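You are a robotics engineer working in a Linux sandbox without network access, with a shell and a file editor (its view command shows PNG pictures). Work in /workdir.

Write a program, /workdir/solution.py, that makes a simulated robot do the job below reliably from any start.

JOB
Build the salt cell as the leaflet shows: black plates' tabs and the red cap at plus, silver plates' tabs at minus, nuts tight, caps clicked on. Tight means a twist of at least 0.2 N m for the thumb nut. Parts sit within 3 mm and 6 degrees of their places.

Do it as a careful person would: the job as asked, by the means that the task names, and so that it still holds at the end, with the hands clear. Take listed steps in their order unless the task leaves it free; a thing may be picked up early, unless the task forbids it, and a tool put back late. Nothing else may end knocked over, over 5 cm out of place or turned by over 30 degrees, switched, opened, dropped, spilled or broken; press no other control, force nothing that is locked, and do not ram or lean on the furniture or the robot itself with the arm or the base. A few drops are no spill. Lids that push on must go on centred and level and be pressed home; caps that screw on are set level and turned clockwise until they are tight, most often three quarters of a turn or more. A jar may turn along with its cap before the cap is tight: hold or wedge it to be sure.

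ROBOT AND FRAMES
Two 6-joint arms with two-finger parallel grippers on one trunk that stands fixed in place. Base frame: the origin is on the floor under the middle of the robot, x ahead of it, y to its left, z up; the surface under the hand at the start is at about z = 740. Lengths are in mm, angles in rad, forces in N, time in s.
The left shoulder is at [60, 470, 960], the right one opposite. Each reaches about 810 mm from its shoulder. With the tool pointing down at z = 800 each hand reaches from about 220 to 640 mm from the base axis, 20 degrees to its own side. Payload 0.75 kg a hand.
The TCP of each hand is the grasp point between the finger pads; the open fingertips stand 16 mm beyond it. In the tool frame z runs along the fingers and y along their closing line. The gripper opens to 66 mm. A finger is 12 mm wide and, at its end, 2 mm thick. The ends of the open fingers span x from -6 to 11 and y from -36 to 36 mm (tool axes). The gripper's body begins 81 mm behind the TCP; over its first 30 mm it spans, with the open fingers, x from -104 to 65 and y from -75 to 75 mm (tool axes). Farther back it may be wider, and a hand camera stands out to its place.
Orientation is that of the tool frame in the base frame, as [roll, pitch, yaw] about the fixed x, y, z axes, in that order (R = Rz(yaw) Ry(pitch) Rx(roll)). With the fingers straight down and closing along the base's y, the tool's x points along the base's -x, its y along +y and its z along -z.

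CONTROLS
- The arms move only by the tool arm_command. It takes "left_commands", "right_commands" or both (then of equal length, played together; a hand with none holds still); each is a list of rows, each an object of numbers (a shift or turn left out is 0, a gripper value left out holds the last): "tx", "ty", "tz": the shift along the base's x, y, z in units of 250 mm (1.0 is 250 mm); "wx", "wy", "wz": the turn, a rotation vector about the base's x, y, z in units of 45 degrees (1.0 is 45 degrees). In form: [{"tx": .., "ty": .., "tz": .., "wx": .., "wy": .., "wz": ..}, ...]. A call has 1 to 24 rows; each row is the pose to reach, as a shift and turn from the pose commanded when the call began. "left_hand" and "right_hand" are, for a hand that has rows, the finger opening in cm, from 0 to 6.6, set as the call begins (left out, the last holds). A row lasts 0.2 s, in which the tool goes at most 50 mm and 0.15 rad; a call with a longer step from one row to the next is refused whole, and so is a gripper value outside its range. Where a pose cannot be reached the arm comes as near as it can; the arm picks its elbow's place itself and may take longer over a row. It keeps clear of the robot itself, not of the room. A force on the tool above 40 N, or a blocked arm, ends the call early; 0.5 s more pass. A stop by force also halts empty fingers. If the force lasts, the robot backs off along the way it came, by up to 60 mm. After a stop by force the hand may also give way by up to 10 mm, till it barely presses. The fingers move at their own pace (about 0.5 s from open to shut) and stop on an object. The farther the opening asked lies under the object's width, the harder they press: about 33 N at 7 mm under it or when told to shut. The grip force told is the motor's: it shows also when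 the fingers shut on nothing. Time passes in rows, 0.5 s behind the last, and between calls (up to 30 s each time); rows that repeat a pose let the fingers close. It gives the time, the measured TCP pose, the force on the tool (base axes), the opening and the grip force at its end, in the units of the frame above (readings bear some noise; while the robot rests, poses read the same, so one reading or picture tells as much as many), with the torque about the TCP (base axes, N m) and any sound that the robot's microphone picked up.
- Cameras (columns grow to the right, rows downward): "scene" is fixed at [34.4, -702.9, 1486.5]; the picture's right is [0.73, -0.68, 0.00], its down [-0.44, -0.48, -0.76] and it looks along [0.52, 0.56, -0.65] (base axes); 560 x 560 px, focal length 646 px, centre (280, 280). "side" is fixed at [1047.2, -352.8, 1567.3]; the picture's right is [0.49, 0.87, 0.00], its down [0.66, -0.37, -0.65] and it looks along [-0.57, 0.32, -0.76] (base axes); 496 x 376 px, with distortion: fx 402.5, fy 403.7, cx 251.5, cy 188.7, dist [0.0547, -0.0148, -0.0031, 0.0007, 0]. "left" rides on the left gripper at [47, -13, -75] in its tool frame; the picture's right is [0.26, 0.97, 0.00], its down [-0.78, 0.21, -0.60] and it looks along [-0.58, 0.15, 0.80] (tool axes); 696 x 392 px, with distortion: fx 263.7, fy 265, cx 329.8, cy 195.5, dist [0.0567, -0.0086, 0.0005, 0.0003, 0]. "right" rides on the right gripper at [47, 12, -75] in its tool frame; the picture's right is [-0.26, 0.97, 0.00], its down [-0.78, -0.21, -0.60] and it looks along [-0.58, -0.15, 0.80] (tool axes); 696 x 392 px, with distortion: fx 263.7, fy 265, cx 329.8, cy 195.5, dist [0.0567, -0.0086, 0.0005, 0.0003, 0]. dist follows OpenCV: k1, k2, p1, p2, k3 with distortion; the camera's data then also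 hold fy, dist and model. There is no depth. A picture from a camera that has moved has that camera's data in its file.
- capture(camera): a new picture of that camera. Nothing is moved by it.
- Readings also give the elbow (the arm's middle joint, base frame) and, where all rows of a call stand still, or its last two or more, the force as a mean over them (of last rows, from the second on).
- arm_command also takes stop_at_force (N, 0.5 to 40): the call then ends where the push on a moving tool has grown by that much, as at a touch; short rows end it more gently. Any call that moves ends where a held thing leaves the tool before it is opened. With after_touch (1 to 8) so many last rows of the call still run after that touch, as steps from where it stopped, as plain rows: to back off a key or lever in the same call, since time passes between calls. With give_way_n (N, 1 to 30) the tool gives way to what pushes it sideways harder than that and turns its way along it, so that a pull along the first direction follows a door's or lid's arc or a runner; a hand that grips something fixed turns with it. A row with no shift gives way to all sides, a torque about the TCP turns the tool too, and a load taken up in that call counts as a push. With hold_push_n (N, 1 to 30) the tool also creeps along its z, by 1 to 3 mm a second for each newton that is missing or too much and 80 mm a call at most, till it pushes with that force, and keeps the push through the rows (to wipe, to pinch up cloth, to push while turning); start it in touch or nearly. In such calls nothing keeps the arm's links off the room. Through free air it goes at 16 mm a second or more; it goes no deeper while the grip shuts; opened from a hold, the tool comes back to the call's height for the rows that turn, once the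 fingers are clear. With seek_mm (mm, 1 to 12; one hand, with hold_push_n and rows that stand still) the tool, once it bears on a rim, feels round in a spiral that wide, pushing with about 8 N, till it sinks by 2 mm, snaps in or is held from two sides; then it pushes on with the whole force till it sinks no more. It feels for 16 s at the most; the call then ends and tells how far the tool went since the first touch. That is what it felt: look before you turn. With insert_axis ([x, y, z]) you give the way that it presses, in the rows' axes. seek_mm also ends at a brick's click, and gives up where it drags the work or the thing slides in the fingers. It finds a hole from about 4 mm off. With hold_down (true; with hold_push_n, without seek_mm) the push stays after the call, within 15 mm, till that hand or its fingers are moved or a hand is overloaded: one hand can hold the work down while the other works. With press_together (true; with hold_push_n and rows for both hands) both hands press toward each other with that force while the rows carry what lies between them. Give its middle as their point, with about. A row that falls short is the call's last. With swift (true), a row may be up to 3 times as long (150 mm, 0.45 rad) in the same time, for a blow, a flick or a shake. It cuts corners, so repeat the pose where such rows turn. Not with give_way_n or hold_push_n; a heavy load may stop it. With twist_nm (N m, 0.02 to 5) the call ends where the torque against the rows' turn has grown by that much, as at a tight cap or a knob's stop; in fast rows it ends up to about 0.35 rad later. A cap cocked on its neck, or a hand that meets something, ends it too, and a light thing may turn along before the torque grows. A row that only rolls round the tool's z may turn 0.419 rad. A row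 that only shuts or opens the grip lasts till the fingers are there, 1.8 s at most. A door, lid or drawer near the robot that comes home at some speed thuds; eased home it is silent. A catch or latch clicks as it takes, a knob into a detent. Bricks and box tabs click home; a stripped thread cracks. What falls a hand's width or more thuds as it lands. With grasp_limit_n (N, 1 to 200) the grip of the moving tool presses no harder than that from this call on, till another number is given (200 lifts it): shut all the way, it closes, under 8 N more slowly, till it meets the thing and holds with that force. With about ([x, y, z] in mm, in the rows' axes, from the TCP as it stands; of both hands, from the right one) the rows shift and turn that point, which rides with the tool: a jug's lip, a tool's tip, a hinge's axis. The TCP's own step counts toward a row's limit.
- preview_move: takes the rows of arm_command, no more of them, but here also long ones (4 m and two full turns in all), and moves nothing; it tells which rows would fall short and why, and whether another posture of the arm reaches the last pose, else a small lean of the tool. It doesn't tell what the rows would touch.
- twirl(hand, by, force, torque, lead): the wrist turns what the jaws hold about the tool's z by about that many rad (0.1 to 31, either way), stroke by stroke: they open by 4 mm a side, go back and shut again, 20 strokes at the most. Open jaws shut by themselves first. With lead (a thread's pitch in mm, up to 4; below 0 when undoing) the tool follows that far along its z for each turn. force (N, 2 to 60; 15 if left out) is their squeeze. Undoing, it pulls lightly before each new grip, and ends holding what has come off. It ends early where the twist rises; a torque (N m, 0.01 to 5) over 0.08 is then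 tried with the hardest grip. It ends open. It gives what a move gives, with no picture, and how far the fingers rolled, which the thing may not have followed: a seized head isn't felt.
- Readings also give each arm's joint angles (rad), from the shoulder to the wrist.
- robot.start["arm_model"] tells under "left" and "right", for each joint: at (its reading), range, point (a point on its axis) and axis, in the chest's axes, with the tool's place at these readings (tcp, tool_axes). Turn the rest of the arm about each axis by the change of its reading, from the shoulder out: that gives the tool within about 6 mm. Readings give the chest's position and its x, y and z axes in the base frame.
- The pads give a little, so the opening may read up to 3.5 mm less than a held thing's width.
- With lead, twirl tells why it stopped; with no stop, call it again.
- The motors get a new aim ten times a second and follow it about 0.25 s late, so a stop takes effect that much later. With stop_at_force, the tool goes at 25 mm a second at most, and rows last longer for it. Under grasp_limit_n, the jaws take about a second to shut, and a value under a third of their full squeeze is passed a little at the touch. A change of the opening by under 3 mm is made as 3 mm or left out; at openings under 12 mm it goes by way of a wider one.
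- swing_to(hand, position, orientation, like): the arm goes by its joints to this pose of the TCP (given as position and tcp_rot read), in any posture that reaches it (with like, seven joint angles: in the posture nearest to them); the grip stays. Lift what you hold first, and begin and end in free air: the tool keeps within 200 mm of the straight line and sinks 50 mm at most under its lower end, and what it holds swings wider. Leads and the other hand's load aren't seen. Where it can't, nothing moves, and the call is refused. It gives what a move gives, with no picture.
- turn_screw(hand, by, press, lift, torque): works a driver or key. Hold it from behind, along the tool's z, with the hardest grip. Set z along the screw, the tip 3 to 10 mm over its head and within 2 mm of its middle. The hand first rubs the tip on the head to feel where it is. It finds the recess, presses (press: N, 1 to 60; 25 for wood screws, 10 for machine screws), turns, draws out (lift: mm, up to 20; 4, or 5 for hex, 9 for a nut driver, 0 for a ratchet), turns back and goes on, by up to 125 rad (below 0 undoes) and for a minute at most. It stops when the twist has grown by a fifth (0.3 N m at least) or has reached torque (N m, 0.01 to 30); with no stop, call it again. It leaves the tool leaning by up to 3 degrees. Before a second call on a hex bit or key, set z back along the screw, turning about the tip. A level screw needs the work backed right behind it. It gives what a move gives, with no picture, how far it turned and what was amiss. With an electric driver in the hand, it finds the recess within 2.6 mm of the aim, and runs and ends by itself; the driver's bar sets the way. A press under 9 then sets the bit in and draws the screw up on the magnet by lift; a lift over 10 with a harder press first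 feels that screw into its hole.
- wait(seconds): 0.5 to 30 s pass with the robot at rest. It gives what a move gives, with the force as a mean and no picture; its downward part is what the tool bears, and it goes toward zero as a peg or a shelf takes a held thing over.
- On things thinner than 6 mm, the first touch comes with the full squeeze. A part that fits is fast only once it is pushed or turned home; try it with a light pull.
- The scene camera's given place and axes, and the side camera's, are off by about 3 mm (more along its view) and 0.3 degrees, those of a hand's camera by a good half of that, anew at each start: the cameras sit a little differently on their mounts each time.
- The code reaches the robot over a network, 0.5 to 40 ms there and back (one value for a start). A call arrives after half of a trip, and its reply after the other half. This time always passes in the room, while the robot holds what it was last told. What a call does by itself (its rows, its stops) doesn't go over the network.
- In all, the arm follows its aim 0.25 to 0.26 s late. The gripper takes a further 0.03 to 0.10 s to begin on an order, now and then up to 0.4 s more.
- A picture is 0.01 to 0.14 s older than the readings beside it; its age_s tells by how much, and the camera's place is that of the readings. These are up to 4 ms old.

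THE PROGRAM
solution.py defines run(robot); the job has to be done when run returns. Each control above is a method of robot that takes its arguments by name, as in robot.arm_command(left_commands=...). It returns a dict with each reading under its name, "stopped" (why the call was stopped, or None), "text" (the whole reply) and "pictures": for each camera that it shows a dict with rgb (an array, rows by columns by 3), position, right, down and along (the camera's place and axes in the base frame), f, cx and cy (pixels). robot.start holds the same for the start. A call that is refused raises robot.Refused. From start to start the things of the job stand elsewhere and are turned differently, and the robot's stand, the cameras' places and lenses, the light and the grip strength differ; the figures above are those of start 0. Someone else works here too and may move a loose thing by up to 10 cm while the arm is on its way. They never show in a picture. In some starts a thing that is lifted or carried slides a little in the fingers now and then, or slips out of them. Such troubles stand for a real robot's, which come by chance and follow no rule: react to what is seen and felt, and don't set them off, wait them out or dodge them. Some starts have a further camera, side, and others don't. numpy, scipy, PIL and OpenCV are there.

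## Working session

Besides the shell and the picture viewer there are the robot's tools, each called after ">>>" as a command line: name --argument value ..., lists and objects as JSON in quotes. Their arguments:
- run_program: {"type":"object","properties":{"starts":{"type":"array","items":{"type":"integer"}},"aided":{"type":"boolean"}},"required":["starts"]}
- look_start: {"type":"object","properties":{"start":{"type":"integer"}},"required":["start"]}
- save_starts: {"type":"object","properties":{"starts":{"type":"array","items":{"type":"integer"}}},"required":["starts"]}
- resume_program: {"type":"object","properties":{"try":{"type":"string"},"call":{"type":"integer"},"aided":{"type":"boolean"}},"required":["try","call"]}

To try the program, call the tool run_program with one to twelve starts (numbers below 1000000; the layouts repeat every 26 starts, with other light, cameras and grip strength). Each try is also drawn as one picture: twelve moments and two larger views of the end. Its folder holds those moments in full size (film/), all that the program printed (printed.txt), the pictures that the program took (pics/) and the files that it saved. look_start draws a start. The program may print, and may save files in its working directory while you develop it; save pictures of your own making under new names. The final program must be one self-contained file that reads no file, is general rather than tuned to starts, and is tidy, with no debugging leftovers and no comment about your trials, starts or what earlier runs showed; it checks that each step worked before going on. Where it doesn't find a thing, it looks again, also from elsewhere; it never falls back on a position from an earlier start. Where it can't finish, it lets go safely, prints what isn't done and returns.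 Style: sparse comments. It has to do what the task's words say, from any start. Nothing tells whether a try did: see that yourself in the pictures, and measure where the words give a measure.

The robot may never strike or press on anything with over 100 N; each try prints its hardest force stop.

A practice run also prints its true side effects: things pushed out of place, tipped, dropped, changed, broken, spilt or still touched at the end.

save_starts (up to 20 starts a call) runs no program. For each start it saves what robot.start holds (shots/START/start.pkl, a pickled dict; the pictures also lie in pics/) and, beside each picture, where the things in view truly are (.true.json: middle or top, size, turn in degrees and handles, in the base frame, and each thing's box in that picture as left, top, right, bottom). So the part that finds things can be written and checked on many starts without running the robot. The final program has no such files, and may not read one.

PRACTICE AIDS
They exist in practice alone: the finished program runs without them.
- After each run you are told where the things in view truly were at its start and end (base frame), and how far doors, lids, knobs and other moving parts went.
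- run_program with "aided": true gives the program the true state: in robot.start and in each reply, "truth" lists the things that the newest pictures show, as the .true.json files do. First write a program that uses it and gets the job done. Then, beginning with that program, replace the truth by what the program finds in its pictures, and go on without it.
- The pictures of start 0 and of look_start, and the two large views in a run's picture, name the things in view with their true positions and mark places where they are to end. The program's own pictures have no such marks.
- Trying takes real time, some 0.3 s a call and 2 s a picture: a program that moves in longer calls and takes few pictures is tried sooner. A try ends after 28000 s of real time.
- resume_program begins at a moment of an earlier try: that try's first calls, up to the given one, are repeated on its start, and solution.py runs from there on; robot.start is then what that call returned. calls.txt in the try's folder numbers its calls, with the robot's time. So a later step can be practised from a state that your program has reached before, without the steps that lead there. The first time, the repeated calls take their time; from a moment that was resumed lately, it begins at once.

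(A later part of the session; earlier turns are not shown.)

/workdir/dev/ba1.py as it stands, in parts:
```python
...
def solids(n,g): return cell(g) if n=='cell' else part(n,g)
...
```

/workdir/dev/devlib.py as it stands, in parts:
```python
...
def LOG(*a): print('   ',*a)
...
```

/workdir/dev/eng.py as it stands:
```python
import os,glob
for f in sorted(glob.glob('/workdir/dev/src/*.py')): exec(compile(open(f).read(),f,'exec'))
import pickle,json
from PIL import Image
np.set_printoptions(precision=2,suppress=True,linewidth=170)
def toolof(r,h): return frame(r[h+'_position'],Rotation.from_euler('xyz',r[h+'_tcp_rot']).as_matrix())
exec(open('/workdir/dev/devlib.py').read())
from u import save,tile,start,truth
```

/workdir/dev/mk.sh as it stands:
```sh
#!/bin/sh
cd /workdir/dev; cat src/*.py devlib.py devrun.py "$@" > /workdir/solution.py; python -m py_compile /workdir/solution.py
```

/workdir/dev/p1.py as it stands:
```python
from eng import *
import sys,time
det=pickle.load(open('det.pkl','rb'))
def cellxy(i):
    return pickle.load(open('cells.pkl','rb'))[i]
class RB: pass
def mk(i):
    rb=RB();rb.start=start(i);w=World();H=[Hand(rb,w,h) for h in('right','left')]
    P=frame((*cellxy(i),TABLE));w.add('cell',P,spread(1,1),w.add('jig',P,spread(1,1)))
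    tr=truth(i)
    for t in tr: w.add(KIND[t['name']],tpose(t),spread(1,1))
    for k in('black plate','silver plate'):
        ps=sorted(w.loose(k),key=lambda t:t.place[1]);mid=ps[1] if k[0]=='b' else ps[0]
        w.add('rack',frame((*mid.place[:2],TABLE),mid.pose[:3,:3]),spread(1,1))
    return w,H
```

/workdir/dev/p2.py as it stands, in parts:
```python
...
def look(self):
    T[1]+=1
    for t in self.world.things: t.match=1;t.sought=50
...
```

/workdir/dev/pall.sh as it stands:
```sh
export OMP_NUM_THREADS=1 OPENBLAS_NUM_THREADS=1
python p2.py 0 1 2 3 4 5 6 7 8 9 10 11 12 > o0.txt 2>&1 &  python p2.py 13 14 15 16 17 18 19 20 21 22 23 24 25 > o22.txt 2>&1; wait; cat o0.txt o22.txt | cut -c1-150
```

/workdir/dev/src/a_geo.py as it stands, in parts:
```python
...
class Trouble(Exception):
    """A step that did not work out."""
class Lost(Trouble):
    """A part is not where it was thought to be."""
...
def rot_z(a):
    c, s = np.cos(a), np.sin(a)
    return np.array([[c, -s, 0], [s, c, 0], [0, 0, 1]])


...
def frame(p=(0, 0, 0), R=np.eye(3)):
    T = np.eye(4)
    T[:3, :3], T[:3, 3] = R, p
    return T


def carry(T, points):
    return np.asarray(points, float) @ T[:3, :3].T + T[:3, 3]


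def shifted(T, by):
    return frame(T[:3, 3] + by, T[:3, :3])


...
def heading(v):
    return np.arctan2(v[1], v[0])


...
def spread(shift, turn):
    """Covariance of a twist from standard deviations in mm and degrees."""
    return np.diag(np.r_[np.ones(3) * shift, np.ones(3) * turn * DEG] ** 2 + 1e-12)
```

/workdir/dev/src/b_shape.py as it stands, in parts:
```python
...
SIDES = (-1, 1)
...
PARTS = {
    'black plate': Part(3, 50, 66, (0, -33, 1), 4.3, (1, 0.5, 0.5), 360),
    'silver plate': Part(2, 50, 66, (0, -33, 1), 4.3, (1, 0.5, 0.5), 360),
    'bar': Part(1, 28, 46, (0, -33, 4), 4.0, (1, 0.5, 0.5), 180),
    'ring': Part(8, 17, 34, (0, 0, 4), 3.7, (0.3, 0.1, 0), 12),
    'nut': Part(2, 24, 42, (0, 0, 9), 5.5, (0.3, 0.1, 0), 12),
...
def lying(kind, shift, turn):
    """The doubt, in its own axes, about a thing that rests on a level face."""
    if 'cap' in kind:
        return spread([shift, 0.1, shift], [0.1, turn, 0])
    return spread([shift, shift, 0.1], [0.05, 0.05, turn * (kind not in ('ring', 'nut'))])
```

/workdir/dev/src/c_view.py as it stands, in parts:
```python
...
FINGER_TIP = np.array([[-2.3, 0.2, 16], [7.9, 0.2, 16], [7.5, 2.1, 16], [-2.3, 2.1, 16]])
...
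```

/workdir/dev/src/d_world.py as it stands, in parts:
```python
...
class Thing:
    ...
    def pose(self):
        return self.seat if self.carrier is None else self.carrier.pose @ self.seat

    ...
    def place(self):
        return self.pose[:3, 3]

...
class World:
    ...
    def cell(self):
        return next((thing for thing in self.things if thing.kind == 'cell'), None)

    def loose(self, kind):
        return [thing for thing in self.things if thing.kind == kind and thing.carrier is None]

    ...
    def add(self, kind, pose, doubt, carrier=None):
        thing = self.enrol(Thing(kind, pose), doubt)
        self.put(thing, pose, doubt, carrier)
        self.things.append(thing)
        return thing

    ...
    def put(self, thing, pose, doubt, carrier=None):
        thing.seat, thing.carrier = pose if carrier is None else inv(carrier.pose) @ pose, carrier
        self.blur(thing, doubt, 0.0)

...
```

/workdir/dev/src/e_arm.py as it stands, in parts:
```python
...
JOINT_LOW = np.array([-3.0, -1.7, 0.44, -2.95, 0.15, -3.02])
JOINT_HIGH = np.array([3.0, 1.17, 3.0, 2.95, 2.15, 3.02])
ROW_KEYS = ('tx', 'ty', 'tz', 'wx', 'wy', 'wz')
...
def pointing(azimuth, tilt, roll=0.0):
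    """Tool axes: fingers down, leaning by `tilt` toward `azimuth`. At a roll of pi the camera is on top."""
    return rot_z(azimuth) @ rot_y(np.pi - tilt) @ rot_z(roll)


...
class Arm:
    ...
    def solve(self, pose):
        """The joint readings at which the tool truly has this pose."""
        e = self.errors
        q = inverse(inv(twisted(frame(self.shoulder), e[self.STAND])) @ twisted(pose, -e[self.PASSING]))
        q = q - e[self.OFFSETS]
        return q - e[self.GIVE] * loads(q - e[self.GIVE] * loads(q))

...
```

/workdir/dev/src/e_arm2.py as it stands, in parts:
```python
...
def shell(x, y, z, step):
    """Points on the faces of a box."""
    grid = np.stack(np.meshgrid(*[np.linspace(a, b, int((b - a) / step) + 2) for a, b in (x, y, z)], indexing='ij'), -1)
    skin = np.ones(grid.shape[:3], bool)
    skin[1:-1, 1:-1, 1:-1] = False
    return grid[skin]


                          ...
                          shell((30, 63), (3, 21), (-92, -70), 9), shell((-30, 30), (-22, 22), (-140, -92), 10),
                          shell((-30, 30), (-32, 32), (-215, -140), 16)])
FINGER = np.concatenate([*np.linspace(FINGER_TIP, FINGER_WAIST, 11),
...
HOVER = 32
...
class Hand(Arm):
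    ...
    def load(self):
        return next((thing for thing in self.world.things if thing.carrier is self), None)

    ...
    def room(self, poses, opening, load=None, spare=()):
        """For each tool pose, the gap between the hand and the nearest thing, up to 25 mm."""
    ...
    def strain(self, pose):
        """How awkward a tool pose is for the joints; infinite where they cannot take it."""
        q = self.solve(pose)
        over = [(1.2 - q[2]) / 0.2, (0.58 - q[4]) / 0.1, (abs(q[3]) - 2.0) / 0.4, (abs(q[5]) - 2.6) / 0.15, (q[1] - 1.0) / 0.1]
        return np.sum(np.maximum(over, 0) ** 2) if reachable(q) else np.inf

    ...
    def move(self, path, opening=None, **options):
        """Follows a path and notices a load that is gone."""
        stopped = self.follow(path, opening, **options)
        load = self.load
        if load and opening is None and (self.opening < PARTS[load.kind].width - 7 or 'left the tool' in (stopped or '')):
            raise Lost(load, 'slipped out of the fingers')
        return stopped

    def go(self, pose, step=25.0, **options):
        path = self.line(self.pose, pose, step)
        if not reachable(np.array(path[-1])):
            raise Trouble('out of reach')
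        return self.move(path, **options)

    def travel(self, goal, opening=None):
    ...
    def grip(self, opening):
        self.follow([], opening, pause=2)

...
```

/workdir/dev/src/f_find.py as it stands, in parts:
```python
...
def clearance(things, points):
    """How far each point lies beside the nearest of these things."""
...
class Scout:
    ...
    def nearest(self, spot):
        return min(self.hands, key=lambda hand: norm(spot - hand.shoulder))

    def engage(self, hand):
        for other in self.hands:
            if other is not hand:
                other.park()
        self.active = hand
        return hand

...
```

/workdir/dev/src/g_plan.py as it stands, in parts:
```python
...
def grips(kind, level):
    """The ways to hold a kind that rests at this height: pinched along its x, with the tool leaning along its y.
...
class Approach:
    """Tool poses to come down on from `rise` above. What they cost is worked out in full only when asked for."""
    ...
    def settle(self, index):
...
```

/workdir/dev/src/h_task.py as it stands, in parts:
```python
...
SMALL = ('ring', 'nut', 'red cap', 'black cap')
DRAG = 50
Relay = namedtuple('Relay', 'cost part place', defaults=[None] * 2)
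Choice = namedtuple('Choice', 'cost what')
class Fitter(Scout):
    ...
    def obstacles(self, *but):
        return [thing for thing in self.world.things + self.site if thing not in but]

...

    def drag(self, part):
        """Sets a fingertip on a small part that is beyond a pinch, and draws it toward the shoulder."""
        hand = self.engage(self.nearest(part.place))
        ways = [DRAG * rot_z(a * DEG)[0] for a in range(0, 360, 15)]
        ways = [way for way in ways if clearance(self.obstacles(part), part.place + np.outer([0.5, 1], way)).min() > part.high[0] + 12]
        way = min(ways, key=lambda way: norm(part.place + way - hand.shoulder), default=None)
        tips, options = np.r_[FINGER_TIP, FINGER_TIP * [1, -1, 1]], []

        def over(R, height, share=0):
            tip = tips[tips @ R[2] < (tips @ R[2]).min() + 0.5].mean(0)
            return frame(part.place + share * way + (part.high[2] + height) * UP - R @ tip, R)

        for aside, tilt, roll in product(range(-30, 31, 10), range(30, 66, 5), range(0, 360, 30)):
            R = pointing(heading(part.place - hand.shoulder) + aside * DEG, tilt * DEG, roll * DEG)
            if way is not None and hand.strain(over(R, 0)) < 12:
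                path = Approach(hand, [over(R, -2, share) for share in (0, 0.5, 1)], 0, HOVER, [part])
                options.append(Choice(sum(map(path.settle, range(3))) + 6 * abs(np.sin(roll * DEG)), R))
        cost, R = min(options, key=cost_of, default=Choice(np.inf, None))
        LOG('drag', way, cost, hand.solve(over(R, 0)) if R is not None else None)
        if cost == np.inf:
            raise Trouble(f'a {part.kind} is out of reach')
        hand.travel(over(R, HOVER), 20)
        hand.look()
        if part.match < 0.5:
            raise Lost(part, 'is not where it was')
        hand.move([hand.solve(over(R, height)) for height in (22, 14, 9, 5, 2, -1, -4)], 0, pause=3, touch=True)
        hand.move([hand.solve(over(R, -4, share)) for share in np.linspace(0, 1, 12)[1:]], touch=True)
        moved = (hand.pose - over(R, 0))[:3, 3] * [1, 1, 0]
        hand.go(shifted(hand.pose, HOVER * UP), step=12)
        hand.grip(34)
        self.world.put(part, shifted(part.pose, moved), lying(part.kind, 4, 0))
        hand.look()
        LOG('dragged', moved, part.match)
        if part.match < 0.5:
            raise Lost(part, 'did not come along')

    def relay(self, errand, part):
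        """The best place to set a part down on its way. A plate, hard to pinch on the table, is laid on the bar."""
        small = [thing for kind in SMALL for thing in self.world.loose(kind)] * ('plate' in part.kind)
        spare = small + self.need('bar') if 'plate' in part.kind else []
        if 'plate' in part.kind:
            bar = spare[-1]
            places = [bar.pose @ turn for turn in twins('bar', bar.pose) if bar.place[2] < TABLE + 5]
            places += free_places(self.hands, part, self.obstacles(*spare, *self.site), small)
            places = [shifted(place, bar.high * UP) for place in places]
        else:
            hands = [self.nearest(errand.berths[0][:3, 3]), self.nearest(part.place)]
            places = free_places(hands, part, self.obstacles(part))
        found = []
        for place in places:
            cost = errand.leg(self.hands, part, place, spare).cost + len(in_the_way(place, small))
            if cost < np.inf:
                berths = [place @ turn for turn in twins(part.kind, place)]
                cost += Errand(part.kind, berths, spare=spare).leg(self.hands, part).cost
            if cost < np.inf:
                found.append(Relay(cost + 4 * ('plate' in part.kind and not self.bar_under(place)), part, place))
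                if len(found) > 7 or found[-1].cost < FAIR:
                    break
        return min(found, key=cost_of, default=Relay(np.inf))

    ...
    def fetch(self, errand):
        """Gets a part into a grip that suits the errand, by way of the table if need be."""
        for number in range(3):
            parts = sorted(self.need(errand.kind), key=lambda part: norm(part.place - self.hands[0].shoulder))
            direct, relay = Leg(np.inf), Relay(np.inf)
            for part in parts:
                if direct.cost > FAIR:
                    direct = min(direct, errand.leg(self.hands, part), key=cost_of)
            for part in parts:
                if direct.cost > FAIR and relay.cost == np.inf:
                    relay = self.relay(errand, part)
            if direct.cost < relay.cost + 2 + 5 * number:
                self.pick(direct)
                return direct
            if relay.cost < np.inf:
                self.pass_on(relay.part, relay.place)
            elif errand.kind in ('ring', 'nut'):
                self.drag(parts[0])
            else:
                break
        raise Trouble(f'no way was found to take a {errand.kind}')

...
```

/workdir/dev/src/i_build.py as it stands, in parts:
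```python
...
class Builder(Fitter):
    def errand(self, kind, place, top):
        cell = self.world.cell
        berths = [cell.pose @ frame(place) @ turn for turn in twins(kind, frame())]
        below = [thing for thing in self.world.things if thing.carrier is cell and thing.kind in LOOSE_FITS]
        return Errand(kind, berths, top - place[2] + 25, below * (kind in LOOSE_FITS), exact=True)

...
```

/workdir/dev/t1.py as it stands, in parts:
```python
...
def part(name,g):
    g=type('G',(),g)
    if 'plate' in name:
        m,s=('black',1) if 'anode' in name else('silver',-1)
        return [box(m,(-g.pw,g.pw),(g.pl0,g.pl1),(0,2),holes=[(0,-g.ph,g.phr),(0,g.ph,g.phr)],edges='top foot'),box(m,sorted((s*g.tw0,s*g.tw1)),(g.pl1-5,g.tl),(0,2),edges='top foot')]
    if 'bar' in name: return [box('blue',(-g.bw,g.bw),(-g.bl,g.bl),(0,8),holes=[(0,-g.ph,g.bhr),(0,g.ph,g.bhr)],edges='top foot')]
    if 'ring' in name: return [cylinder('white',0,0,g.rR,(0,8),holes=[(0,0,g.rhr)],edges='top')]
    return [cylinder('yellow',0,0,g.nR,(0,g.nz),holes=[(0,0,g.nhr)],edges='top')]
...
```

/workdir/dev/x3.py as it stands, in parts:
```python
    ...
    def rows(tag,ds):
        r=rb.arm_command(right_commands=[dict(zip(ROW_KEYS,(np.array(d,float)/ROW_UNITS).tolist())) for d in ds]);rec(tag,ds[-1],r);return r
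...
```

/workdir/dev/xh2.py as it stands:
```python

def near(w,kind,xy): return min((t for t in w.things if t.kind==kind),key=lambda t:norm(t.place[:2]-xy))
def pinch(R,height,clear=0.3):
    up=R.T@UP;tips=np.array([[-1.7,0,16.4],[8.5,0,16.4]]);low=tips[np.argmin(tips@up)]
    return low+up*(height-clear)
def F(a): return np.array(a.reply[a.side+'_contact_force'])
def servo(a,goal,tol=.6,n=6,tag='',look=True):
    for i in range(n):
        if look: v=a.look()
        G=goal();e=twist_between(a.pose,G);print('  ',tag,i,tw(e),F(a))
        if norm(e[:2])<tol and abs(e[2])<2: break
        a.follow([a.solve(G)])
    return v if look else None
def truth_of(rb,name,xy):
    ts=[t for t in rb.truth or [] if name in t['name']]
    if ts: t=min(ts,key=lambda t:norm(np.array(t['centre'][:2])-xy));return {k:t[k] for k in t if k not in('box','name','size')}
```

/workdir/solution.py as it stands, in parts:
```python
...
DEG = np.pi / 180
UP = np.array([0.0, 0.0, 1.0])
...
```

```bash
cd /workdir/dev; python - <<'E'
def sub(f,a,b):
    s=open('src/'+f).read();assert s.count(a)==1,(f,a,s.count(a));open('src/'+f,'w').write(s.replace(a,b))
sub('e_arm.py','[3.0, 1.17,','[3.0, 1.195,')
sub('e_arm2.py','(-215, -140), 16)','(-215, -140), 12)')
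s=open('src/h_task.py').read();a=s.index("    def drag(");b=s.index("        hand.travel(over(R, HOVER), 20)")
s=s[:a]+'''    def drag(self, part):
        """Sets one fingertip into the hole of a part that is beyond a pinch, and draws it nearer."""
        hand = self.engage(self.nearest(part.place))
        tips = np.array([(x, side * 34.1, 16) for x in FINGER_TIP[:2, 0] for side in SIDES])

        def over(R, height, by=0):
            return frame(part.place + by + (part.high[2] + height) * UP - R @ tips[np.argmin(tips @ R[2])], R)

        turns = [pointing(heading(part.place - hand.shoulder) + aside * DEG, tilt * DEG, roll * DEG)
                 for aside, tilt, roll in product(range(-30, 36, 5), range(32, 60, 3), range(10, 360, 20))]
        starts = Approach(hand, [over(R, -2) for R in turns], 66, 20, [part])
        costs = [starts.settle(index) if cost < 20 else np.inf for index, cost in enumerate(starts.costs)]
        best = Choice(np.inf, None)
        for way in (DRAG * rot_z(a * DEG)[0] for a in range(0, 360, 15)):
            gain = norm(part.place - hand.shoulder) - norm(part.place + way - hand.shoulder)
            if gain > 5 and clearance(self.obstacles(part), part.place + np.outer([0.5, 1], way)).min() > part.high[0] + 10:
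                for index in np.argsort(costs)[:10]:
                    later = Approach(hand, [over(turns[index], -2, way * share) for share in (0.25, 0.5, 0.75, 1)], 66, 20, [part])
                    cost = costs[index] + max(map(later.settle, range(4))) - gain / 10
                    best = min(best, Choice(cost, (turns[index], way)), key=cost_of)
        if best.cost == np.inf:
            raise Trouble(f'a {part.kind} is out of reach')
        R, way = best.what
        LOG('drag', way, best.cost, hand.solve(over(R, 0)), hand.room([over(R, -2, way * k) for k in (0, .5, 1)], 66, spare=[part]))
'''+s[b:]
s=s.replace("hand.travel(over(R, HOVER), 20)","hand.travel(over(R, 20), 66)").replace("(22, 14, 9, 5, 2, -1, -4)], 0, pause=3, touch=True)","(14, 9, 5, 2, -1, -4)], touch=True)")
s=s.replace("over(R, -4, share))","over(R, -4, way * share))").replace("hand.go(shifted(hand.pose, HOVER * UP), step=12)\n        hand.grip(34)\n","hand.go(shifted(hand.pose, 22 * UP), step=8)\n")
open('src/h_task.py','w').write(s)
E
time sh pall.sh
```

```text
   drag [-12.94 -48.3    0.  ] 17.250859723413484 [0.55 1.19 0.73 0.6  0.44 0.46] [5.21 6.67 5.09]
0 robot s 1066 looks 142 picks 28 cpu 26
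   right black plate [370.  60.]->[600. -50.] cost 15.9 tilt 39 top [ 1.46 -1.03  0.56 -1.64] [0.71 0.7  0.99 1.68] t 78
1 robot s 1255 looks 159 picks 30 cpu 32
2 robot s 1025 looks 137 picks 27 cpu 20
3 robot s 1000 looks 136 picks 27 cpu 19
   right ring [ 698. -153.]->[ 430. -280.] cost 12.1 tilt 45 under [ 0.83  0.54  0.44 -0.73] [ 1.86  1.01  0.98 -2.43] t 0
4 robot s 1009 looks 136 picks 27 cpu 18
5 robot s 1014 looks 131 picks 25 cpu 17
   right black plate [390.  40.]->[600. -50.] cost 12.3 tilt 42 top [ 1.36 -1.02  0.76 -1.45] [0.74 0.78 0.97 1.61] t 38
   right silver plate [390.  40.]->[600. -50.] cost 10.7 tilt 42 top [ 1.36 -1.02  0.76 -1.45] [0.75 0.77 0.98 1.62] t 144
   right black plate [390.  40.]->[600. -50.] cost 10.0 tilt 42 top [ 1.36 -1.02  0.76 -1.45] [0.75 0.77 1.   1.63] t 242
   right silver plate [390.  40.]->[600. -50.] cost 9.6 tilt 42 top [ 1.36 -1.02  0.76 -1.45] [0.75 0.76 1.01 1.65] t 384
   right black plate [390.  40.]->[600. -50.] cost 9.4 tilt 42 top [ 1.36 -1.02  0.76 -1.45] [0.75 0.75 1.02 1.66] t 524
6 robot s 1304 looks 162 picks 31 cpu 30
7 robot s 1022 looks 138 picks 28 cpu 19
8 robot s 995 looks 131 picks 25 cpu 16
9 robot s 1032 looks 134 picks 26 cpu 17
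   TROUBLE no way was found to take a red cap
   TROUBLE no way was found to take a red cap
   TROUBLE no way was found to take a red cap
   TROUBLE no way was found to take a red cap
   TROUBLE no way was found to take a red cap
   TROUBLE no way was found to take a red cap
   TROUBLE no way was found to take a red cap
   TROUBLE no way was found to take a red cap
Stopped, since no way was found to take a red cap. Not done: red cap, black cap
10 robot s 937 looks 117 picks 23 cpu 49
   left red cap [476. -51.]->[571. -79.] cost 13.1 tilt 30 under [ 1.02  0.14  0.59 -0.26] [ 0.8  -1.14  0.41 -1.8 ] t 853
11 robot s 942 looks 126 picks 24 cpu 17
   right bar [ 524. -451.]->[390. 100.] cost 9.2 tilt 20 top [ 0.86 -0.    1.58 -0.01] [ 1.02 -0.15  0.8  -2.75] t 0
12 robot s 1034 looks 131 picks 25 cpu 18
13 robot s 1071 looks 134 picks 26 cpu 20
   right ring [664. -83.]->[430.  20.] cost 17.0 tilt 45 under [ 0.81  0.4   0.42 -0.53] [ 1.21 -1.04  0.78  1.74] t 0
14 robot s 972 looks 130 picks 25 cpu 21
15 robot s 1055 looks 140 picks 28 cpu 21
16 robot s 1083 looks 137 picks 27 cpu 20
17 robot s 1018 looks 131 picks 25 cpu 16
18 robot s 1003 looks 128 picks 24 cpu 15
   right black plate [270. 160.]->[600. -50.] cost 11.4 tilt 42 top [1.29 1.   0.6  1.58] [0.7  0.78 1.08 1.65] t 51
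19 robot s 1206 looks 150 picks 27 cpu 25
20 robot s 1049 looks 135 picks 27 cpu 19
21 robot s 1070 looks 142 picks 29 cpu 19
   drag [  0. -50.   0.] 19.104607535019234 [ 0.55  1.17  0.74  0.61  0.62 -0.02] [2.   3.88 3.08]
   drag [ 12.94 -48.3    0.  ] 3.130603043210583 [ 0.42  1.08  0.97  1.01  0.59 -2.61] [6.74 9.87 6.16]
   TROUBLE no way was found to take a black plate
   TROUBLE no way was found to take a black plate
   TROUBLE no way was found to take a black plate
   TROUBLE no way was found to take a black plate
   TROUBLE no way was found to take a black plate
   TROUBLE no way was found to take a black plate
   TROUBLE no way was found to take a black plate
   TROUBLE no way was found to take a black plate
Stopped, since no way was found to take a black plate. Not done: black plate, bar, nut, nut, red cap, black cap
22 robot s 404 looks 82 picks 18 cpu 57
23 robot s 1041 looks 134 picks 26 cpu 19
24 robot s 1037 looks 134 picks 26 cpu 16
   left ring [696. 147.]->[430.  20.] cost 12.1 tilt 49 under [ 0.82  0.85  0.49 -1.12] [ 1.28  1.11  0.92 -1.98] t 367
25 robot s 1049 looks 134 picks 26 cpu 18
real	4m59.349s
user	9m37.411s
sys	0m3.982s
```

```bash
cd /workdir/dev; sed -i "s/^V=len.*/V=len(sys.argv)==2;_p=Fitter.persist\ndef persist(b,a,*x):\n    try: return a(*x)\n    except Trouble: pickle.dump([(t.kind,t.seat,getattr(t.carrier,'kind',None)) for t in b.world.things],open('fail%d.pkl'%i,'wb'));raise\nFitter.persist=persist/" p2.py; python p2.py 22 | cut -c1-150 | head -24 & python p2.py 10 | tail -4 | cut -c1-150; wait
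cat > p12.py <<'E'
exec(open('p1.py').read())
def failed(i):
    w,H=mk(i);w.things.clear();b=Builder.__new__(Builder);b.world,b.hands,b.site=w,H,[]
    for k,s,c in pickle.load(open('fail%d.pkl'%i,'rb')):
        t=w.add(k,s,spread(1,1));t.carrier=c and next(x for x in w.things if x.kind==c)
    return b,w,H
for i,kind in((22,'black plate'),(10,'red cap')):
  b,w,H=failed(i);p=w.loose(kind)[0];print(i,p.place,w.cell.place,heading(p.pose[:3,1 if i==22 else 2])/DEG)
  for h in H:
   for g in grips(kind,754 if i==22 else 740):
    P=p.pose@inv(g.seat);A=Approach(h,[P],PARTS[kind].opening,HOVER,[p]);c=A.costs[0];A.settle(0)
    if c<25 and (i==10 or A.hand.room(A.columns[0],66,spare=[p]).min()>-3): print(' ',h.side,g.tilt,g.exact,inv(g.seat)[1,3].round(),h.solve(P),'%.1f %.1f'%(c,A.costs[0]),h.room(A.columns[0],PARTS[kind].opening,spare=[p]))
E
python p12.py
```

```text
   right nut [ 331. -147.]->[550. -60.] cost 0.7 tilt 39 top [1.88 0.96 0.88 0.83] [1.13 0.71 0.79 1.91] t 464
   right nut [ 466. -226.]->[ 550. -140.] cost 0.2 tilt 35 top [1.88 1.1  0.6  1.14] [1.18 0.68 1.   1.64] t 707
Stopped, since no way was found to take a red cap. Not done: red cap, black cap
10 robot s 937 looks 117 picks 23 cpu 18
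   right ring [ 685. -198.]->[ 430. -240.] cost 5.9 tilt 41 under [ 0.96 -0.65  0.53  0.96] [ 1.8  -0.95  0.94  2.31] t 0
   drag [  0. -50.   0.] 19.104607535019234 [ 0.55  1.17  0.74  0.61  0.62 -0.02] [2.   3.88 3.08]
   drag [ 12.94 -48.3    0.  ] 3.130603043210583 [ 0.42  1.08  0.97  1.01  0.59 -2.61] [6.74 9.87 6.16]
   right ring [ 648. -163.]->[ 430. -100.] cost 2.4 tilt 30 under [ 0.96  0.06  0.61 -0.11] [ 1.62  0.78  0.61 -1.56] t 43
   right bar [ 586. -521.]->[370.  80.] cost 1.7 tilt 22 under [ 1.74  0.44  0.5  -0.94] [ 1.13 -0.32  0.78  0.83] t 62
   left black plate [583. 153.]->[370.  80.] cost 0.5 tilt 36 under [ 1.14  0.75  0.94 -1.62] [ 1.39  0.7   1.12 -2.12] t 81
   right black plate [370.  80.]->[ 550. -200.] cost 1.3 tilt 35 top [ 1.36 -0.77  0.55 -1.85] [1.37 0.76 0.94 1.34] t 101
   right ring [ 284. -250.]->[ 550. -160.] cost 0.4 tilt 35 top [2.27 0.99 0.75 0.58] [1.24 0.74 0.92 1.51] t 139
   right ring [ 413. -501.]->[ 550. -240.] cost 0.3 tilt 35 top [2.12 0.94 0.79 0.7 ] [1.23 0.69 1.13 1.24] t 157
   right silver plate [ 557. -447.]->[ 550. -200.] cost 2.0 tilt 12 top [1.79 0.14 0.58 2.65] [1.23 0.23 1.03 1.83] t 176
   right ring [ 430. -240.]->[ 550. -160.] cost 0.3 tilt 35 top [1.95 1.06 0.68 0.97] [1.24 0.73 0.94 1.52] t 196
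   right ring [311. -33.]->[ 550. -240.] cost 0.1 tilt 35 top [1.76 1.05 0.59 1.27] [1.23 0.68 1.15 1.25] t 214
   left black plate [550. 226.]->[370.  80.] cost 0.3 tilt 36 under [ 1.58  0.91  0.74 -1.81] [ 1.39  0.7   1.12 -2.12] t 232
   right black plate [370.  80.]->[ 550. -200.] cost 1.4 tilt 35 top [ 1.36 -0.77  0.55 -1.85] [1.38 0.74 0.97 1.37] t 250
   right ring [ 430. -100.]->[ 550. -160.] cost 0.1 tilt 35 top [1.68 1.   0.6  1.35] [1.24 0.72 0.95 1.54] t 289
   right ring [400.  28.]->[ 550. -240.] cost 0.0 tilt 35 top [1.23 0.77 0.74 1.67] [1.63 0.85 0.63 1.6 ] t 306
   right silver plate [ 528. -372.]->[ 550. -200.] cost 5.9 tilt 12 top [1.9  0.08 0.51 2.88] [1.22 0.22 1.07 1.84] t 324
   right ring [304. 154.]->[ 550. -160.] cost 1.5 tilt 35 top [1.   0.43 0.56 2.45] [1.49 0.74 0.61 1.87] t 343
   left ring [364. 239.]->[270. 140.] cost 0.1 tilt 35 top [ 2.14 -1.12  0.67 -0.78] [ 1.93 -0.82  0.88 -0.79] t 361
   right ring [270. 140.]->[ 550. -240.] cost 0.3 tilt 39 top [1.15 0.8  0.58 1.88] [1.67 0.99 0.64 1.47] t 378
Stopped, since no way was found to take a black plate. Not done: black plate, bar, nut, nut, red cap, black cap
22 robot s 404 looks 82 picks 18 cpu 30
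22 [615.04  79.57 754.  ] [ 550. -200.  740.] 24.00000000000001
10 [484.57  -4.04 748.  ] [ 550. -100.  740.] 73.98614070151797
  right 35 False -9.0 [0.74 0.96 1.18 0.61 0.55 2.14] 0.1 inf [-9.51 -6.89 -1.02]
  right 30 True -13.0 [ 0.76  1.    1.06  0.42  0.67 -0.81] 0.5 inf [-9.76 -4.73 -1.59]
  right 36 True -13.0 [ 0.74  0.96  1.17  0.63  0.55 -1.02] 0.1 inf [-10.32  -4.49  -1.39]
  right 28 False -10.0 [0.76 1.   1.05 0.38 0.7  2.37] 0.6 inf [-9.53 -5.54 -1.12]
  right 39 False -9.0 [0.73 0.95 1.23 0.8  0.49 1.95] 0.8 inf [-8.32 -6.6  -0.96]
  right 41 True -13.0 [ 0.73  0.95  1.24  0.88  0.47 -1.27] 1.1 inf [-10.44  -5.41  -1.22]
  right 42 False -8.0 [0.72 0.95 1.27 0.96 0.46 1.78] 1.5 inf [-10.12  -6.34  -0.93]
  right 22 True -13.0 [ 0.78  1.07  0.86  0.24  0.89 -0.63] 3.4 inf [-9.93 -5.8  -2.  ]
  right 45 True -13.0 [ 0.72  0.94  1.29  1.12  0.44 -1.5 ] 1.9 inf [-8.95 -6.83 -1.08]
  right 20 False -11.0 [0.78 1.08 0.84 0.21 0.92 2.53] 3.8 inf [-7.93 -6.48 -1.52]
  right 49 True -12.0 [ 0.71  0.95  1.34  1.37  0.44 -1.76] 2.0 inf [-9.64 -6.43 -0.92]
  left 35 False -9.0 [-0.64  1.14  0.81 -0.66  1.06 -1.64] 5.9 inf [-14.54 -12.4   -8.55]
  left 30 True -13.0 [-0.67  1.15  0.73 -0.54  1.1   1.39] 7.9 inf [-14.27 -13.34  -6.01]
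  left 36 True -13.0 [-0.65  1.14  0.8  -0.68  1.06  1.5 ] 5.9 inf [-12.51 -12.27  -6.28]
  left 28 False -10.0 [-0.68  1.16  0.72 -0.5   1.11 -1.77] 8.1 inf [-13.35 -12.28  -6.67]
  left 39 False -9.0 [-0.63  1.14  0.84 -0.76  1.04 -1.56] 5.2 inf [-13.13 -12.36  -9.44]
  left 41 True -13.0 [-0.62  1.14  0.84 -0.8   1.04  1.61] 5.1 inf [-14.36 -11.76  -7.82]
  left 42 False -8.0 [-0.61  1.14  0.86 -0.83  1.04 -1.5 ] 4.9 inf [-14.33 -12.39  -9.38]
  left 45 True -13.0 [-0.61  1.14  0.87 -0.89  1.04  1.68] 4.8 inf [-14.1  -11.82  -8.9 ]
  left 49 True -12.0 [-0.59  1.15  0.89 -0.98  1.04  1.76] 4.8 inf [-12.48 -11.87  -8.9 ]
```

```bash
cd /workdir/dev; cat > p13.py <<'E'
exec(open('p12.py').read().split('for i,kind in')[0])
b,w,H=failed(22);p=w.loose('black plate')[0];h=H[1];rows=[]
for g in grips('black plate',754):
    P=p.pose@inv(g.seat);q=h.solve(P)
    if q[2]>.25 and q[4]>.1: rows.append((g.tilt,g.exact,inv(g.seat)[1,3],np.arcsin(P[2,1])/DEG,*q,h.strain(P),*h.room([P,shifted(P,16*UP),shifted(P,32*UP)],66,spare=[p]),h.strain(shifted(P,32*UP))))
print(np.array(rows).round(2)[np.argsort([-r[6] for r in rows])[:14]])
print([(t.kind,t.place.round()) for t in w.things if t.kind in('rack','bar')])
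E
python p13.py
```

```text
[[ 49.     0.   -55.05  -4.5   -0.91   1.27   0.62   0.92   1.13  -1.73    inf  -3.54   9.55  25.      inf]
 [ 45.     0.   -54.95  -4.5   -0.89   1.26   0.62   0.84   1.12  -1.67    inf  -2.66   9.52  25.    11.16]
 [ 42.     1.   -58.06   4.5   -0.88   1.26   0.6    0.77   1.12   1.51    inf  -2.25   8.61  24.61  11.56]
 [ 41.     0.   -54.72  -4.5   -0.87   1.25   0.6    0.75   1.12  -1.6     inf  -2.64   9.48  25.    11.81]
 [ 39.     1.   -58.28   4.5   -0.87   1.25   0.59   0.71   1.13   1.57    inf  -2.45   8.6   24.6   12.13]
 [ 49.     0.   -42.51  -4.5   -0.89   1.29   0.57   0.91   1.13  -1.69    inf   0.09  14.19  25.      inf]
 [ 45.     0.   -42.41  -4.5   -0.87   1.28   0.56   0.83   1.13  -1.63    inf   0.88  13.93  25.      inf]
 [ 36.     0.   -54.44  -4.5   -0.85   1.25   0.55   0.64   1.14  -1.51    inf  -3.88   9.42  25.    13.6 ]
 [ 49.     0.   -36.9   -4.5   -0.88   1.31   0.55   0.91   1.13  -1.67    inf   2.45  16.93  25.      inf]
 [ 42.     1.   -45.52   4.5   -0.86   1.29   0.54   0.76   1.13   1.55    inf  -0.71  12.79  25.      inf]
 [ 41.     0.   -42.18  -4.5   -0.85   1.28   0.53   0.74   1.14  -1.56    inf   1.63  13.71  25.      inf]
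 [ 45.     0.   -36.8   -4.5   -0.86   1.3    0.53   0.82   1.13  -1.61    inf   2.42  16.97  25.      inf]
 [ 39.     1.   -45.74   4.5   -0.85   1.28   0.52   0.7    1.14   1.61    inf  -0.07  12.56  25.      inf]
 [ 42.     1.   -39.91   4.5   -0.85   1.3    0.51   0.76   1.13   1.57    inf   1.51  15.41  25.      inf]]
[('bar', array([370.,  80., 740.])), ('rack', array([583., 153., 740.])), ('rack', array([ 557., -447.,  740.]))]
```

```bash
cd /workdir/dev; python - <<'E'
s=open('src/h_task.py').read();a=s.index("    def drag(");b=s.index("    def relay(")
s=s[:a]+'''    def drag(self, part):
        """Sets one fingertip into the hole of a part that is beyond a pinch, and draws it nearer."""
        hand = self.engage(self.nearest(part.place))
        tips = np.array([(x, side * 34.1, 16) for x in FINGER_TIP[:2, 0] for side in SIDES])
        holes = [(x, y, 0) for x, y, _ in part.solids[0].holes] or [part.high * UP / 2]
        hole = min(holes, key=lambda hole: norm(carry(part.pose, hole) - hand.shoulder))
        top = carry(part.pose, part.corners)[:, 2].max()
        rim, obstacles = shell(*zip(part.low, part.high), 8), [thing for thing in self.obstacles(part) if thing.kind != 'rack']

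        def over(R, height, by=0):
            hook = carry(part.pose, hole) * [1, 1, 0] + top * UP
            return frame(hook + by + height * UP - R @ tips[np.argmin(tips @ R[2])], R)

        def drawn(by):
            """A long part swings about its far end."""
            if len(holes) == 1:
                return shifted(part.pose, by)
            hook, pivot = carry(part.pose, np.outer([1, -1.3], hole))
            return frame(hook + by, rot_z(heading(hook + by - pivot) - heading(hook - pivot))) @ shifted(part.pose, -hook)

        turns = [pointing(heading(part.place - hand.shoulder) + aside * DEG, tilt * DEG, roll * DEG)
                 for aside, tilt, roll in product(range(-30, 36, 5), range(32, 60, 3), range(10, 360, 20))]
        starts = Approach(hand, [over(R, -2) for R in turns], 66, 20, [part])
        for index in np.argsort(starts.costs)[:600]:
            starts.settle(index)
        ways = [50 * rot_z(a * DEG)[0] for a in range(0, 360, 15)] if len(holes) == 1 else np.outer((-22, 22), part.pose[:3, 0])
        best = Choice(np.inf, None)
        for way in ways:
            gain = norm(part.place - hand.shoulder) - norm(part.place + way - hand.shoulder)
            gaps = [clearance(obstacles, carry(drawn(way * share), rim)).min() for share in (0, 0.5, 1)]
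            if (gain > 5 or gaps[0] < 10) and gaps[1] > min(gaps[0], 9) and gaps[2] > 9:
                for index in np.argsort(np.where(starts.settled, starts.costs, np.inf))[:10]:
                    later = Approach(hand, [over(turns[index], -2, way * k / 4) for k in (1, 2, 3, 4)], 66, 20, [part])
                    cost = starts.settle(index) + max(map(later.settle, range(4))) - gain / 10 - min(gaps[2], 40) / 10
                    best = min(best, Choice(cost, (turns[index], way)), key=cost_of)
        if best.cost == np.inf:
            raise Trouble(f'a {part.kind} is out of reach')
        R, way = best.what
        LOG('drag', way, best.cost, hand.solve(over(R, 0)), hand.room([over(R, -2, way * k) for k in (0, .5, 1)], 66, spare=[part]))
        hand.travel(over(R, 20), 66)
        hand.look()
        if part.match < 0.5:
            raise Lost(part, 'is not where it was')
        hand.move([hand.solve(over(R, height)) for height in (14, 9, 5, 2, -1, -4)], touch=True)
        hand.move([hand.solve(over(R, -4, way * share)) for share in np.linspace(0, 1, 12)[1:]], touch=True)
        moved = (hand.pose - over(R, 0))[:3, 3] * [1, 1, 0]
        hand.go(shifted(hand.pose, 22 * UP), step=8)
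        self.world.put(part, drawn(moved), lying(part.kind, 4, 5))
        hand.look()
        LOG('dragged', moved, part.match)
        if part.match < 0.5:
            raise Lost(part, 'did not come along')

'''+s[b:]
s=s.replace("DRAG = 50\n","").replace('''            elif errand.kind in ('ring', 'nut'):
                self.drag(parts[0])
            else:
                break
''','''            else:
                self.drag(parts[0])
''').replace("for number in range(3):\n            parts","for number in range(4):\n            parts")
open('src/h_task.py','w').write(s)
E
export OMP_NUM_THREADS=1; python p2.py 22 | cut -c1-150 | grep -A2 'drag\|robot\|Stop' & python p2.py 10 | tail -6 | cut -c1-150; wait; sh mk.sh xh2.py xf.py
```

```text
   right nut [ 466. -226.]->[ 550. -140.] cost 0.2 tilt 35 top [1.88 1.1  0.6  1.14] [1.18 0.68 1.   1.64] t 707
   drag [-43.3 -25.    0. ] -7.820024708730276 [ 1.06  1.    1.24 -1.45  0.61  2.08] [ 6.6  19.45 19.45]
   left red cap [441. -29.]->[571.  21.] cost 8.7 tilt 22 under [ 0.78 -0.38  1.09  1.2 ] [1.34 2.02 0.58 0.81] t 945
   left black cap [325.  93.]->[363.  93.] cost 0.9 tilt 28 top [ 1.08 -0.13  1.55 -0.24] [1.38 0.52 1.13 1.  ] t 978
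   left black cap [363.  93.]->[529.  21.] cost 2.5 tilt 30 under [ 1.48 -0.62  1.03  2.06] [1.29 1.47 0.74 1.16] t 999
10 robot s 1031 looks 136 picks 26 cpu 25
   drag [ 12.94 -48.3    0.  ] 17.461458852783032 [ 0.49  1.16  0.81  1.01  0.61 -0.13] [3.9  6.06 2.36]
   right ring [ 648. -113.]->[ 430. -100.] cost 5.9 tilt 41 under [ 0.9   0.63  0.57 -0.95] [ 1.71  1.21  0.63 -2.  ] t 31
   right bar [ 586. -521.]->[370.  80.] cost 1.7 tilt 22 under [ 1.74  0.44  0.5  -0.94] [ 1.13 -0.32  0.78  0.83] t 48
--
   drag [-8.95 20.1  -0.  ] -5.019211744368405 [-0.62  0.96  1.1  -0.53  0.6   0.71] [6.66 6.66 6.66]
   left black plate [609.  91.]->[370.  80.] cost 4.8 tilt 45 under [ 0.99  0.93  0.85 -1.58] [ 1.36  0.83  1.22 -2.22] t 402
   right black plate [370.  80.]->[ 550. -200.] cost 1.5 tilt 35 top [ 1.36 -0.77  0.55 -1.85] [1.37 0.72 1.   1.4 ] t 420
--
22 robot s 1006 looks 133 picks 25 cpu 38
```

>>> run_program --starts '[0,1,2,7]' --aided true

```text
start 0: the program ran to its end; ended at 1437 s after 748 calls; force stops 1, the hardest at 40 N; side effects: none; picture: runs/037_start0/film.png
truly, at the start (base frame, mm): anode plate middle [658.0, 278.0, 755.0], turned 163.0 degrees; spacer ring middle [442.0, 304.0, 744.0], turned -94.0 degrees; spacer ring middle [468.0, -301.0, 744.0], turned 27.0 degrees; cathode plate middle [588.0, -279.0, 755.0], turned -172.0 degrees; spacer ring middle [323.0, -66.0, 744.0], turned 165.0 degrees; spacer ring middle [652.0, -59.0, 744.0], turned 40.0 degrees; anode plate middle [634.0, 201.0, 755.0], turned 163.0 degrees; spacer ring middle [562.0, 433.0, 744.0], turned 125.0 degrees; spacer ring middle [362.0, -323.0, 744.0], turned 5.0 degrees; cathode plate middle [599.0, -358.0, 755.0], turned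 -172.0 degrees; spacer ring middle [463.0, 146.0, 744.0], turned -97.0 degrees; spacer ring middle [359.0, -393.0, 744.0], turned 49.0 degrees; anode plate middle [611.0, 125.0, 755.0], turned 163.0 degrees; clamp bar middle [600.0, -439.0, 758.0], turned 8.0 degrees; thumb nut middle [425.0, -116.0, 747.0], turned -53.0 degrees; thumb nut middle [445.0, -197.0, 747.0], turned 143.0 degrees
truly, at the end (base frame, mm): anode plate middle [549.0, -90.0, 808.0], turned -90.0 degrees; spacer ring middle [549.0, -60.0, 803.0], turned -164.0 degrees; spacer ring middle [550.0, -60.0, 783.0], turned 67.0 degrees; cathode plate middle [550.0, -89.0, 778.0], turned -90.0 degrees; spacer ring middle [549.0, -141.0, 783.0], turned -171.0 degrees; spacer ring middle [550.0, -61.0, 793.0], turned 76.0 degrees; anode plate middle [549.0, -90.0, 788.0], turned -91.0 degrees; spacer ring middle [549.0, -141.0, 803.0], turned 62.0 degrees; spacer ring middle [549.0, -141.0, 773.0], turned 28.0 degrees; cathode plate middle [549.0, -90.0, 798.0], turned -91.0 degrees; spacer ring middle [549.0, -140.0, 793.0], turned -132.0 degrees; spacer ring middle [550.0, -61.0, 774.0], turned 151.0 degrees; anode plate middle [550.0, -90.0, 769.0], turned -91.0 degrees; clamp bar middle [549.0, -101.0, 813.0], turned -91.0 degrees; thumb nut middle [549.0, -141.0, 824.0], turned 122.0 degrees; thumb nut middle [550.0, -61.0, 825.0], turned -47.0 degrees
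  STOP 58 stopped in row 3 (right hand): the force on the tool passed its limit at 40 N (the readings are from after the stop); the commanded pose is now the measured one
  STOP 370 stopped in row 5 (left hand): the held thing left the tool; the commanded pose is now the measured one
370 TROUBLE the black plate slipped out of the fingers
659 TROUBLE the red cap lies the other way round
673 TROUBLE the red cap lies the other way round
   711 heard snap
   742 heard snap
real 3005 cpu 86 pics 180

start 1: the program ran to its end; ended at 1365 s after 754 calls; force stops 0; side effects: none; picture: runs/037_start1/film.png
truly, at the start (base frame, mm): anode plate middle [610.0, 369.0, 755.0], turned -150.0 degrees; spacer ring middle [467.0, 43.0, 744.0], turned -86.0 degrees; spacer ring middle [433.0, -441.0, 744.0], turned -8.0 degrees; cathode plate middle [631.0, -220.0, 755.0], turned 180.0 degrees; spacer ring middle [354.0, 89.0, 744.0], turned -83.0 degrees; spacer ring middle [383.0, -47.0, 744.0], turned 24.0 degrees; anode plate middle [650.0, 299.0, 755.0], turned -150.0 degrees; spacer ring middle [357.0, 202.0, 744.0], turned 12.0 degrees; spacer ring middle [505.0, -369.0, 744.0], turned -164.0 degrees; cathode plate middle [631.0, -300.0, 755.0], turned 180.0 degrees; spacer ring middle [487.0, 206.0, 744.0], turned -178.0 degrees; spacer ring middle [460.0, -124.0, 744.0], turned -111.0 degrees; anode plate middle [691.0, 230.0, 755.0], turned -150.0 degrees; clamp bar middle [620.0, -380.0, 758.0], turned 0.0 degrees; thumb nut middle [385.0, -1.0, 747.0], turned -56.0 degrees; thumb nut middle [435.0, -35.0, 747.0], turned 47.0 degrees
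truly, at the end (base frame, mm): anode plate middle [610.0, 369.0, 755.0], turned -150.0 degrees; spacer ring middle [601.0, -90.0, 794.0], turned -99.0 degrees; spacer ring middle [601.0, -90.0, 774.0], turned 76.0 degrees; cathode plate middle [602.0, -38.0, 799.0], turned -90.0 degrees; spacer ring middle [601.0, -9.0, 774.0], turned -84.0 degrees; spacer ring middle [602.0, -10.0, 784.0], turned 47.0 degrees; anode plate middle [601.0, -39.0, 789.0], turned -90.0 degrees; spacer ring middle [602.0, -88.0, 831.0], turned -36.0 degrees; spacer ring middle [600.0, -90.0, 784.0], turned -104.0 degrees; cathode plate middle [600.0, -39.0, 779.0], turned -90.0 degrees; spacer ring middle [601.0, -10.0, 804.0], turned 120.0 degrees; spacer ring middle [601.0, -10.0, 794.0], turned -73.0 degrees; anode plate middle [600.0, -39.0, 769.0], turned -90.0 degrees; clamp bar middle [270.0, 101.0, 744.0], turned 105.0 degrees; thumb nut middle [385.0, -1.0, 747.0], turned -56.0 degrees; thumb nut middle [435.0, -35.0, 747.0], turned 47.0 degrees
211 TROUBLE the ring is not where it was
331 TROUBLE the ring is not in its place
413 TROUBLE no ring is to be found
472 TROUBLE no ring is to be found
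527 TROUBLE no ring is to be found
584 TROUBLE no ring is to be found
644 TROUBLE no ring is to be found
697 TROUBLE no ring is to be found
753 TROUBLE no ring is to be found
Stopped, since no ring is to be found. Not done: ring, black plate, bar, nut, nut, red cap, black cap
real 1375 cpu 136 pics 289

start 2: the program ran to its end; ended at 681 s after 348 calls; force stops 0; side effects: none; picture: runs/037_start2/film.png
truly, at the start (base frame, mm): anode plate middle [573.0, 328.0, 755.0], turned 173.0 degrees; spacer ring middle [422.0, 269.0, 744.0], turned -46.0 degrees; spacer ring middle [353.0, -261.0, 744.0], turned -154.0 degrees; cathode plate middle [563.0, -314.0, 755.0], turned -177.0 degrees; spacer ring middle [343.0, 131.0, 744.0], turned -126.0 degrees; spacer ring middle [454.0, -277.0, 744.0], turned 137.0 degrees; anode plate middle [564.0, 249.0, 755.0], turned 173.0 degrees; spacer ring middle [309.0, 174.0, 744.0], turned -76.0 degrees; spacer ring middle [401.0, -491.0, 744.0], turned 56.0 degrees; cathode plate middle [567.0, -394.0, 755.0], turned -177.0 degrees; spacer ring middle [694.0, 234.0, 744.0], turned 113.0 degrees; spacer ring middle [428.0, -65.0, 744.0], turned 1.0 degrees; anode plate middle [555.0, 169.0, 755.0], turned 173.0 degrees; clamp bar middle [560.0, -475.0, 758.0], turned 3.0 degrees; thumb nut middle [380.0, -20.0, 747.0], turned -163.0 degrees; thumb nut middle [446.0, -194.0, 747.0], turned -115.0 degrees
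truly, at the end (base frame, mm): anode plate middle [573.0, 328.0, 755.0], turned 173.0 degrees; spacer ring middle [550.0, -141.0, 794.0], turned -69.0 degrees; spacer ring middle [549.0, -140.0, 774.0], turned -130.0 degrees; cathode plate middle [550.0, -89.0, 799.0], turned -89.0 degrees; spacer ring middle [550.0, -140.0, 784.0], turned -155.0 degrees; spacer ring middle [594.0, -61.0, 752.0], turned 156.0 degrees; anode plate middle [549.0, -89.0, 789.0], turned -90.0 degrees; spacer ring middle [549.0, -61.0, 794.0], turned -89.0 degrees; cathode plate middle [549.0, -89.0, 779.0], turned -90.0 degrees; spacer ring middle [550.0, -61.0, 804.0], turned 62.0 degrees; spacer ring middle [550.0, -60.0, 784.0], turned -11.0 degrees; anode plate middle [549.0, -89.0, 769.0], turned -90.0 degrees; clamp bar middle [274.0, 100.0, 744.0], turned 105.0 degrees; thumb nut middle [380.0, -20.0, 747.0], turned -163.0 degrees; thumb nut middle [446.0, -194.0, 747.0], turned -115.0 degrees; red terminal cap middle [454.0, -19.0, 748.0], turned -128.0 degrees
150 TROUBLE the ring is not where it was
176 TROUBLE the ring is not in its place
347 TROUBLE a ring is out of reach
347 TROUBLE a ring is out of reach
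347 TROUBLE a ring is out of reach
347 TROUBLE a ring is out of reach
347 TROUBLE a ring is out of reach
347 TROUBLE a ring is out of reach
347 TROUBLE a ring is out of reach
347 TROUBLE a ring is out of reach
Stopped, since a ring is out of reach. Not done: ring, black plate, bar, nut, nut, red cap, black cap
real 1068 cpu 281 pics 109

start 7: the program ran to its end; ended at 1299 s after 657 calls; force stops 0; side effects: none; picture: runs/037_start7/film.png
truly, at the start (base frame, mm): anode plate middle [590.0, 226.0, 755.0], turned -174.0 degrees; spacer ring middle [375.0, -15.0, 744.0], turned 43.0 degrees; spacer ring middle [580.0, -507.0, 744.0], turned 58.0 degrees; cathode plate middle [695.0, -354.0, 755.0], turned -169.0 degrees; spacer ring middle [477.0, 100.0, 744.0], turned 4.0 degrees; spacer ring middle [434.0, -501.0, 744.0], turned 39.0 degrees; anode plate middle [598.0, 147.0, 755.0], turned -174.0 degrees; spacer ring middle [379.0, 215.0, 744.0], turned 123.0 degrees; spacer ring middle [349.0, -106.0, 744.0], turned 163.0 degrees; cathode plate middle [711.0, -432.0, 755.0], turned -169.0 degrees; spacer ring middle [359.0, 90.0, 744.0], turned -49.0 degrees; spacer ring middle [440.0, -187.0, 744.0], turned -49.0 degrees; anode plate middle [607.0, 67.0, 755.0], turned -174.0 degrees; clamp bar middle [716.0, -513.0, 758.0], turned 11.0 degrees; thumb nut middle [343.0, -215.0, 747.0], turned -107.0 degrees; thumb nut middle [399.0, -336.0, 747.0], turned -29.0 degrees
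truly, at the end (base frame, mm): anode plate middle [590.0, 226.0, 755.0], turned -174.0 degrees; spacer ring middle [375.0, -15.0, 744.0], turned 43.0 degrees; spacer ring middle [550.0, -159.0, 784.0], turned 83.0 degrees; cathode plate middle [305.0, 155.0, 749.0], turned -85.0 degrees; spacer ring middle [477.0, 100.0, 744.0], turned 4.0 degrees; spacer ring middle [551.0, -160.0, 774.0], turned 62.0 degrees; anode plate middle [598.0, 147.0, 755.0], turned -174.0 degrees; spacer ring middle [379.0, 215.0, 744.0], turned 123.0 degrees; spacer ring middle [551.0, -240.0, 774.0], turned 162.0 degrees; cathode plate middle [550.0, -189.0, 779.0], turned -90.0 degrees; spacer ring middle [359.0, 90.0, 744.0], turned -49.0 degrees; spacer ring middle [550.0, -239.0, 784.0], turned -71.0 degrees; anode plate middle [550.0, -189.0, 769.0], turned -90.0 degrees; clamp bar middle [296.0, 140.0, 744.0], turned 93.0 degrees; thumb nut middle [343.0, -215.0, 747.0], turned -107.0 degrees; thumb nut middle [399.0, -336.0, 747.0], turned -29.0 degrees
126 TROUBLE the silver plate was missed
160 TROUBLE the ring is not where it was
255 TROUBLE no bar is to be found
313 TROUBLE no bar is to be found
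371 TROUBLE no bar is to be found
426 TROUBLE no bar is to be found
483 TROUBLE no bar is to be found
543 TROUBLE no bar is to be found
599 TROUBLE no bar is to be found
656 TROUBLE no bar is to be found
Stopped, since no bar is to be found. Not done: black plate, ring, ring, silver plate, ring, ring, black plate, bar, nut, nut, red cap, black cap
real 1254 cpu 154 pics 264
```

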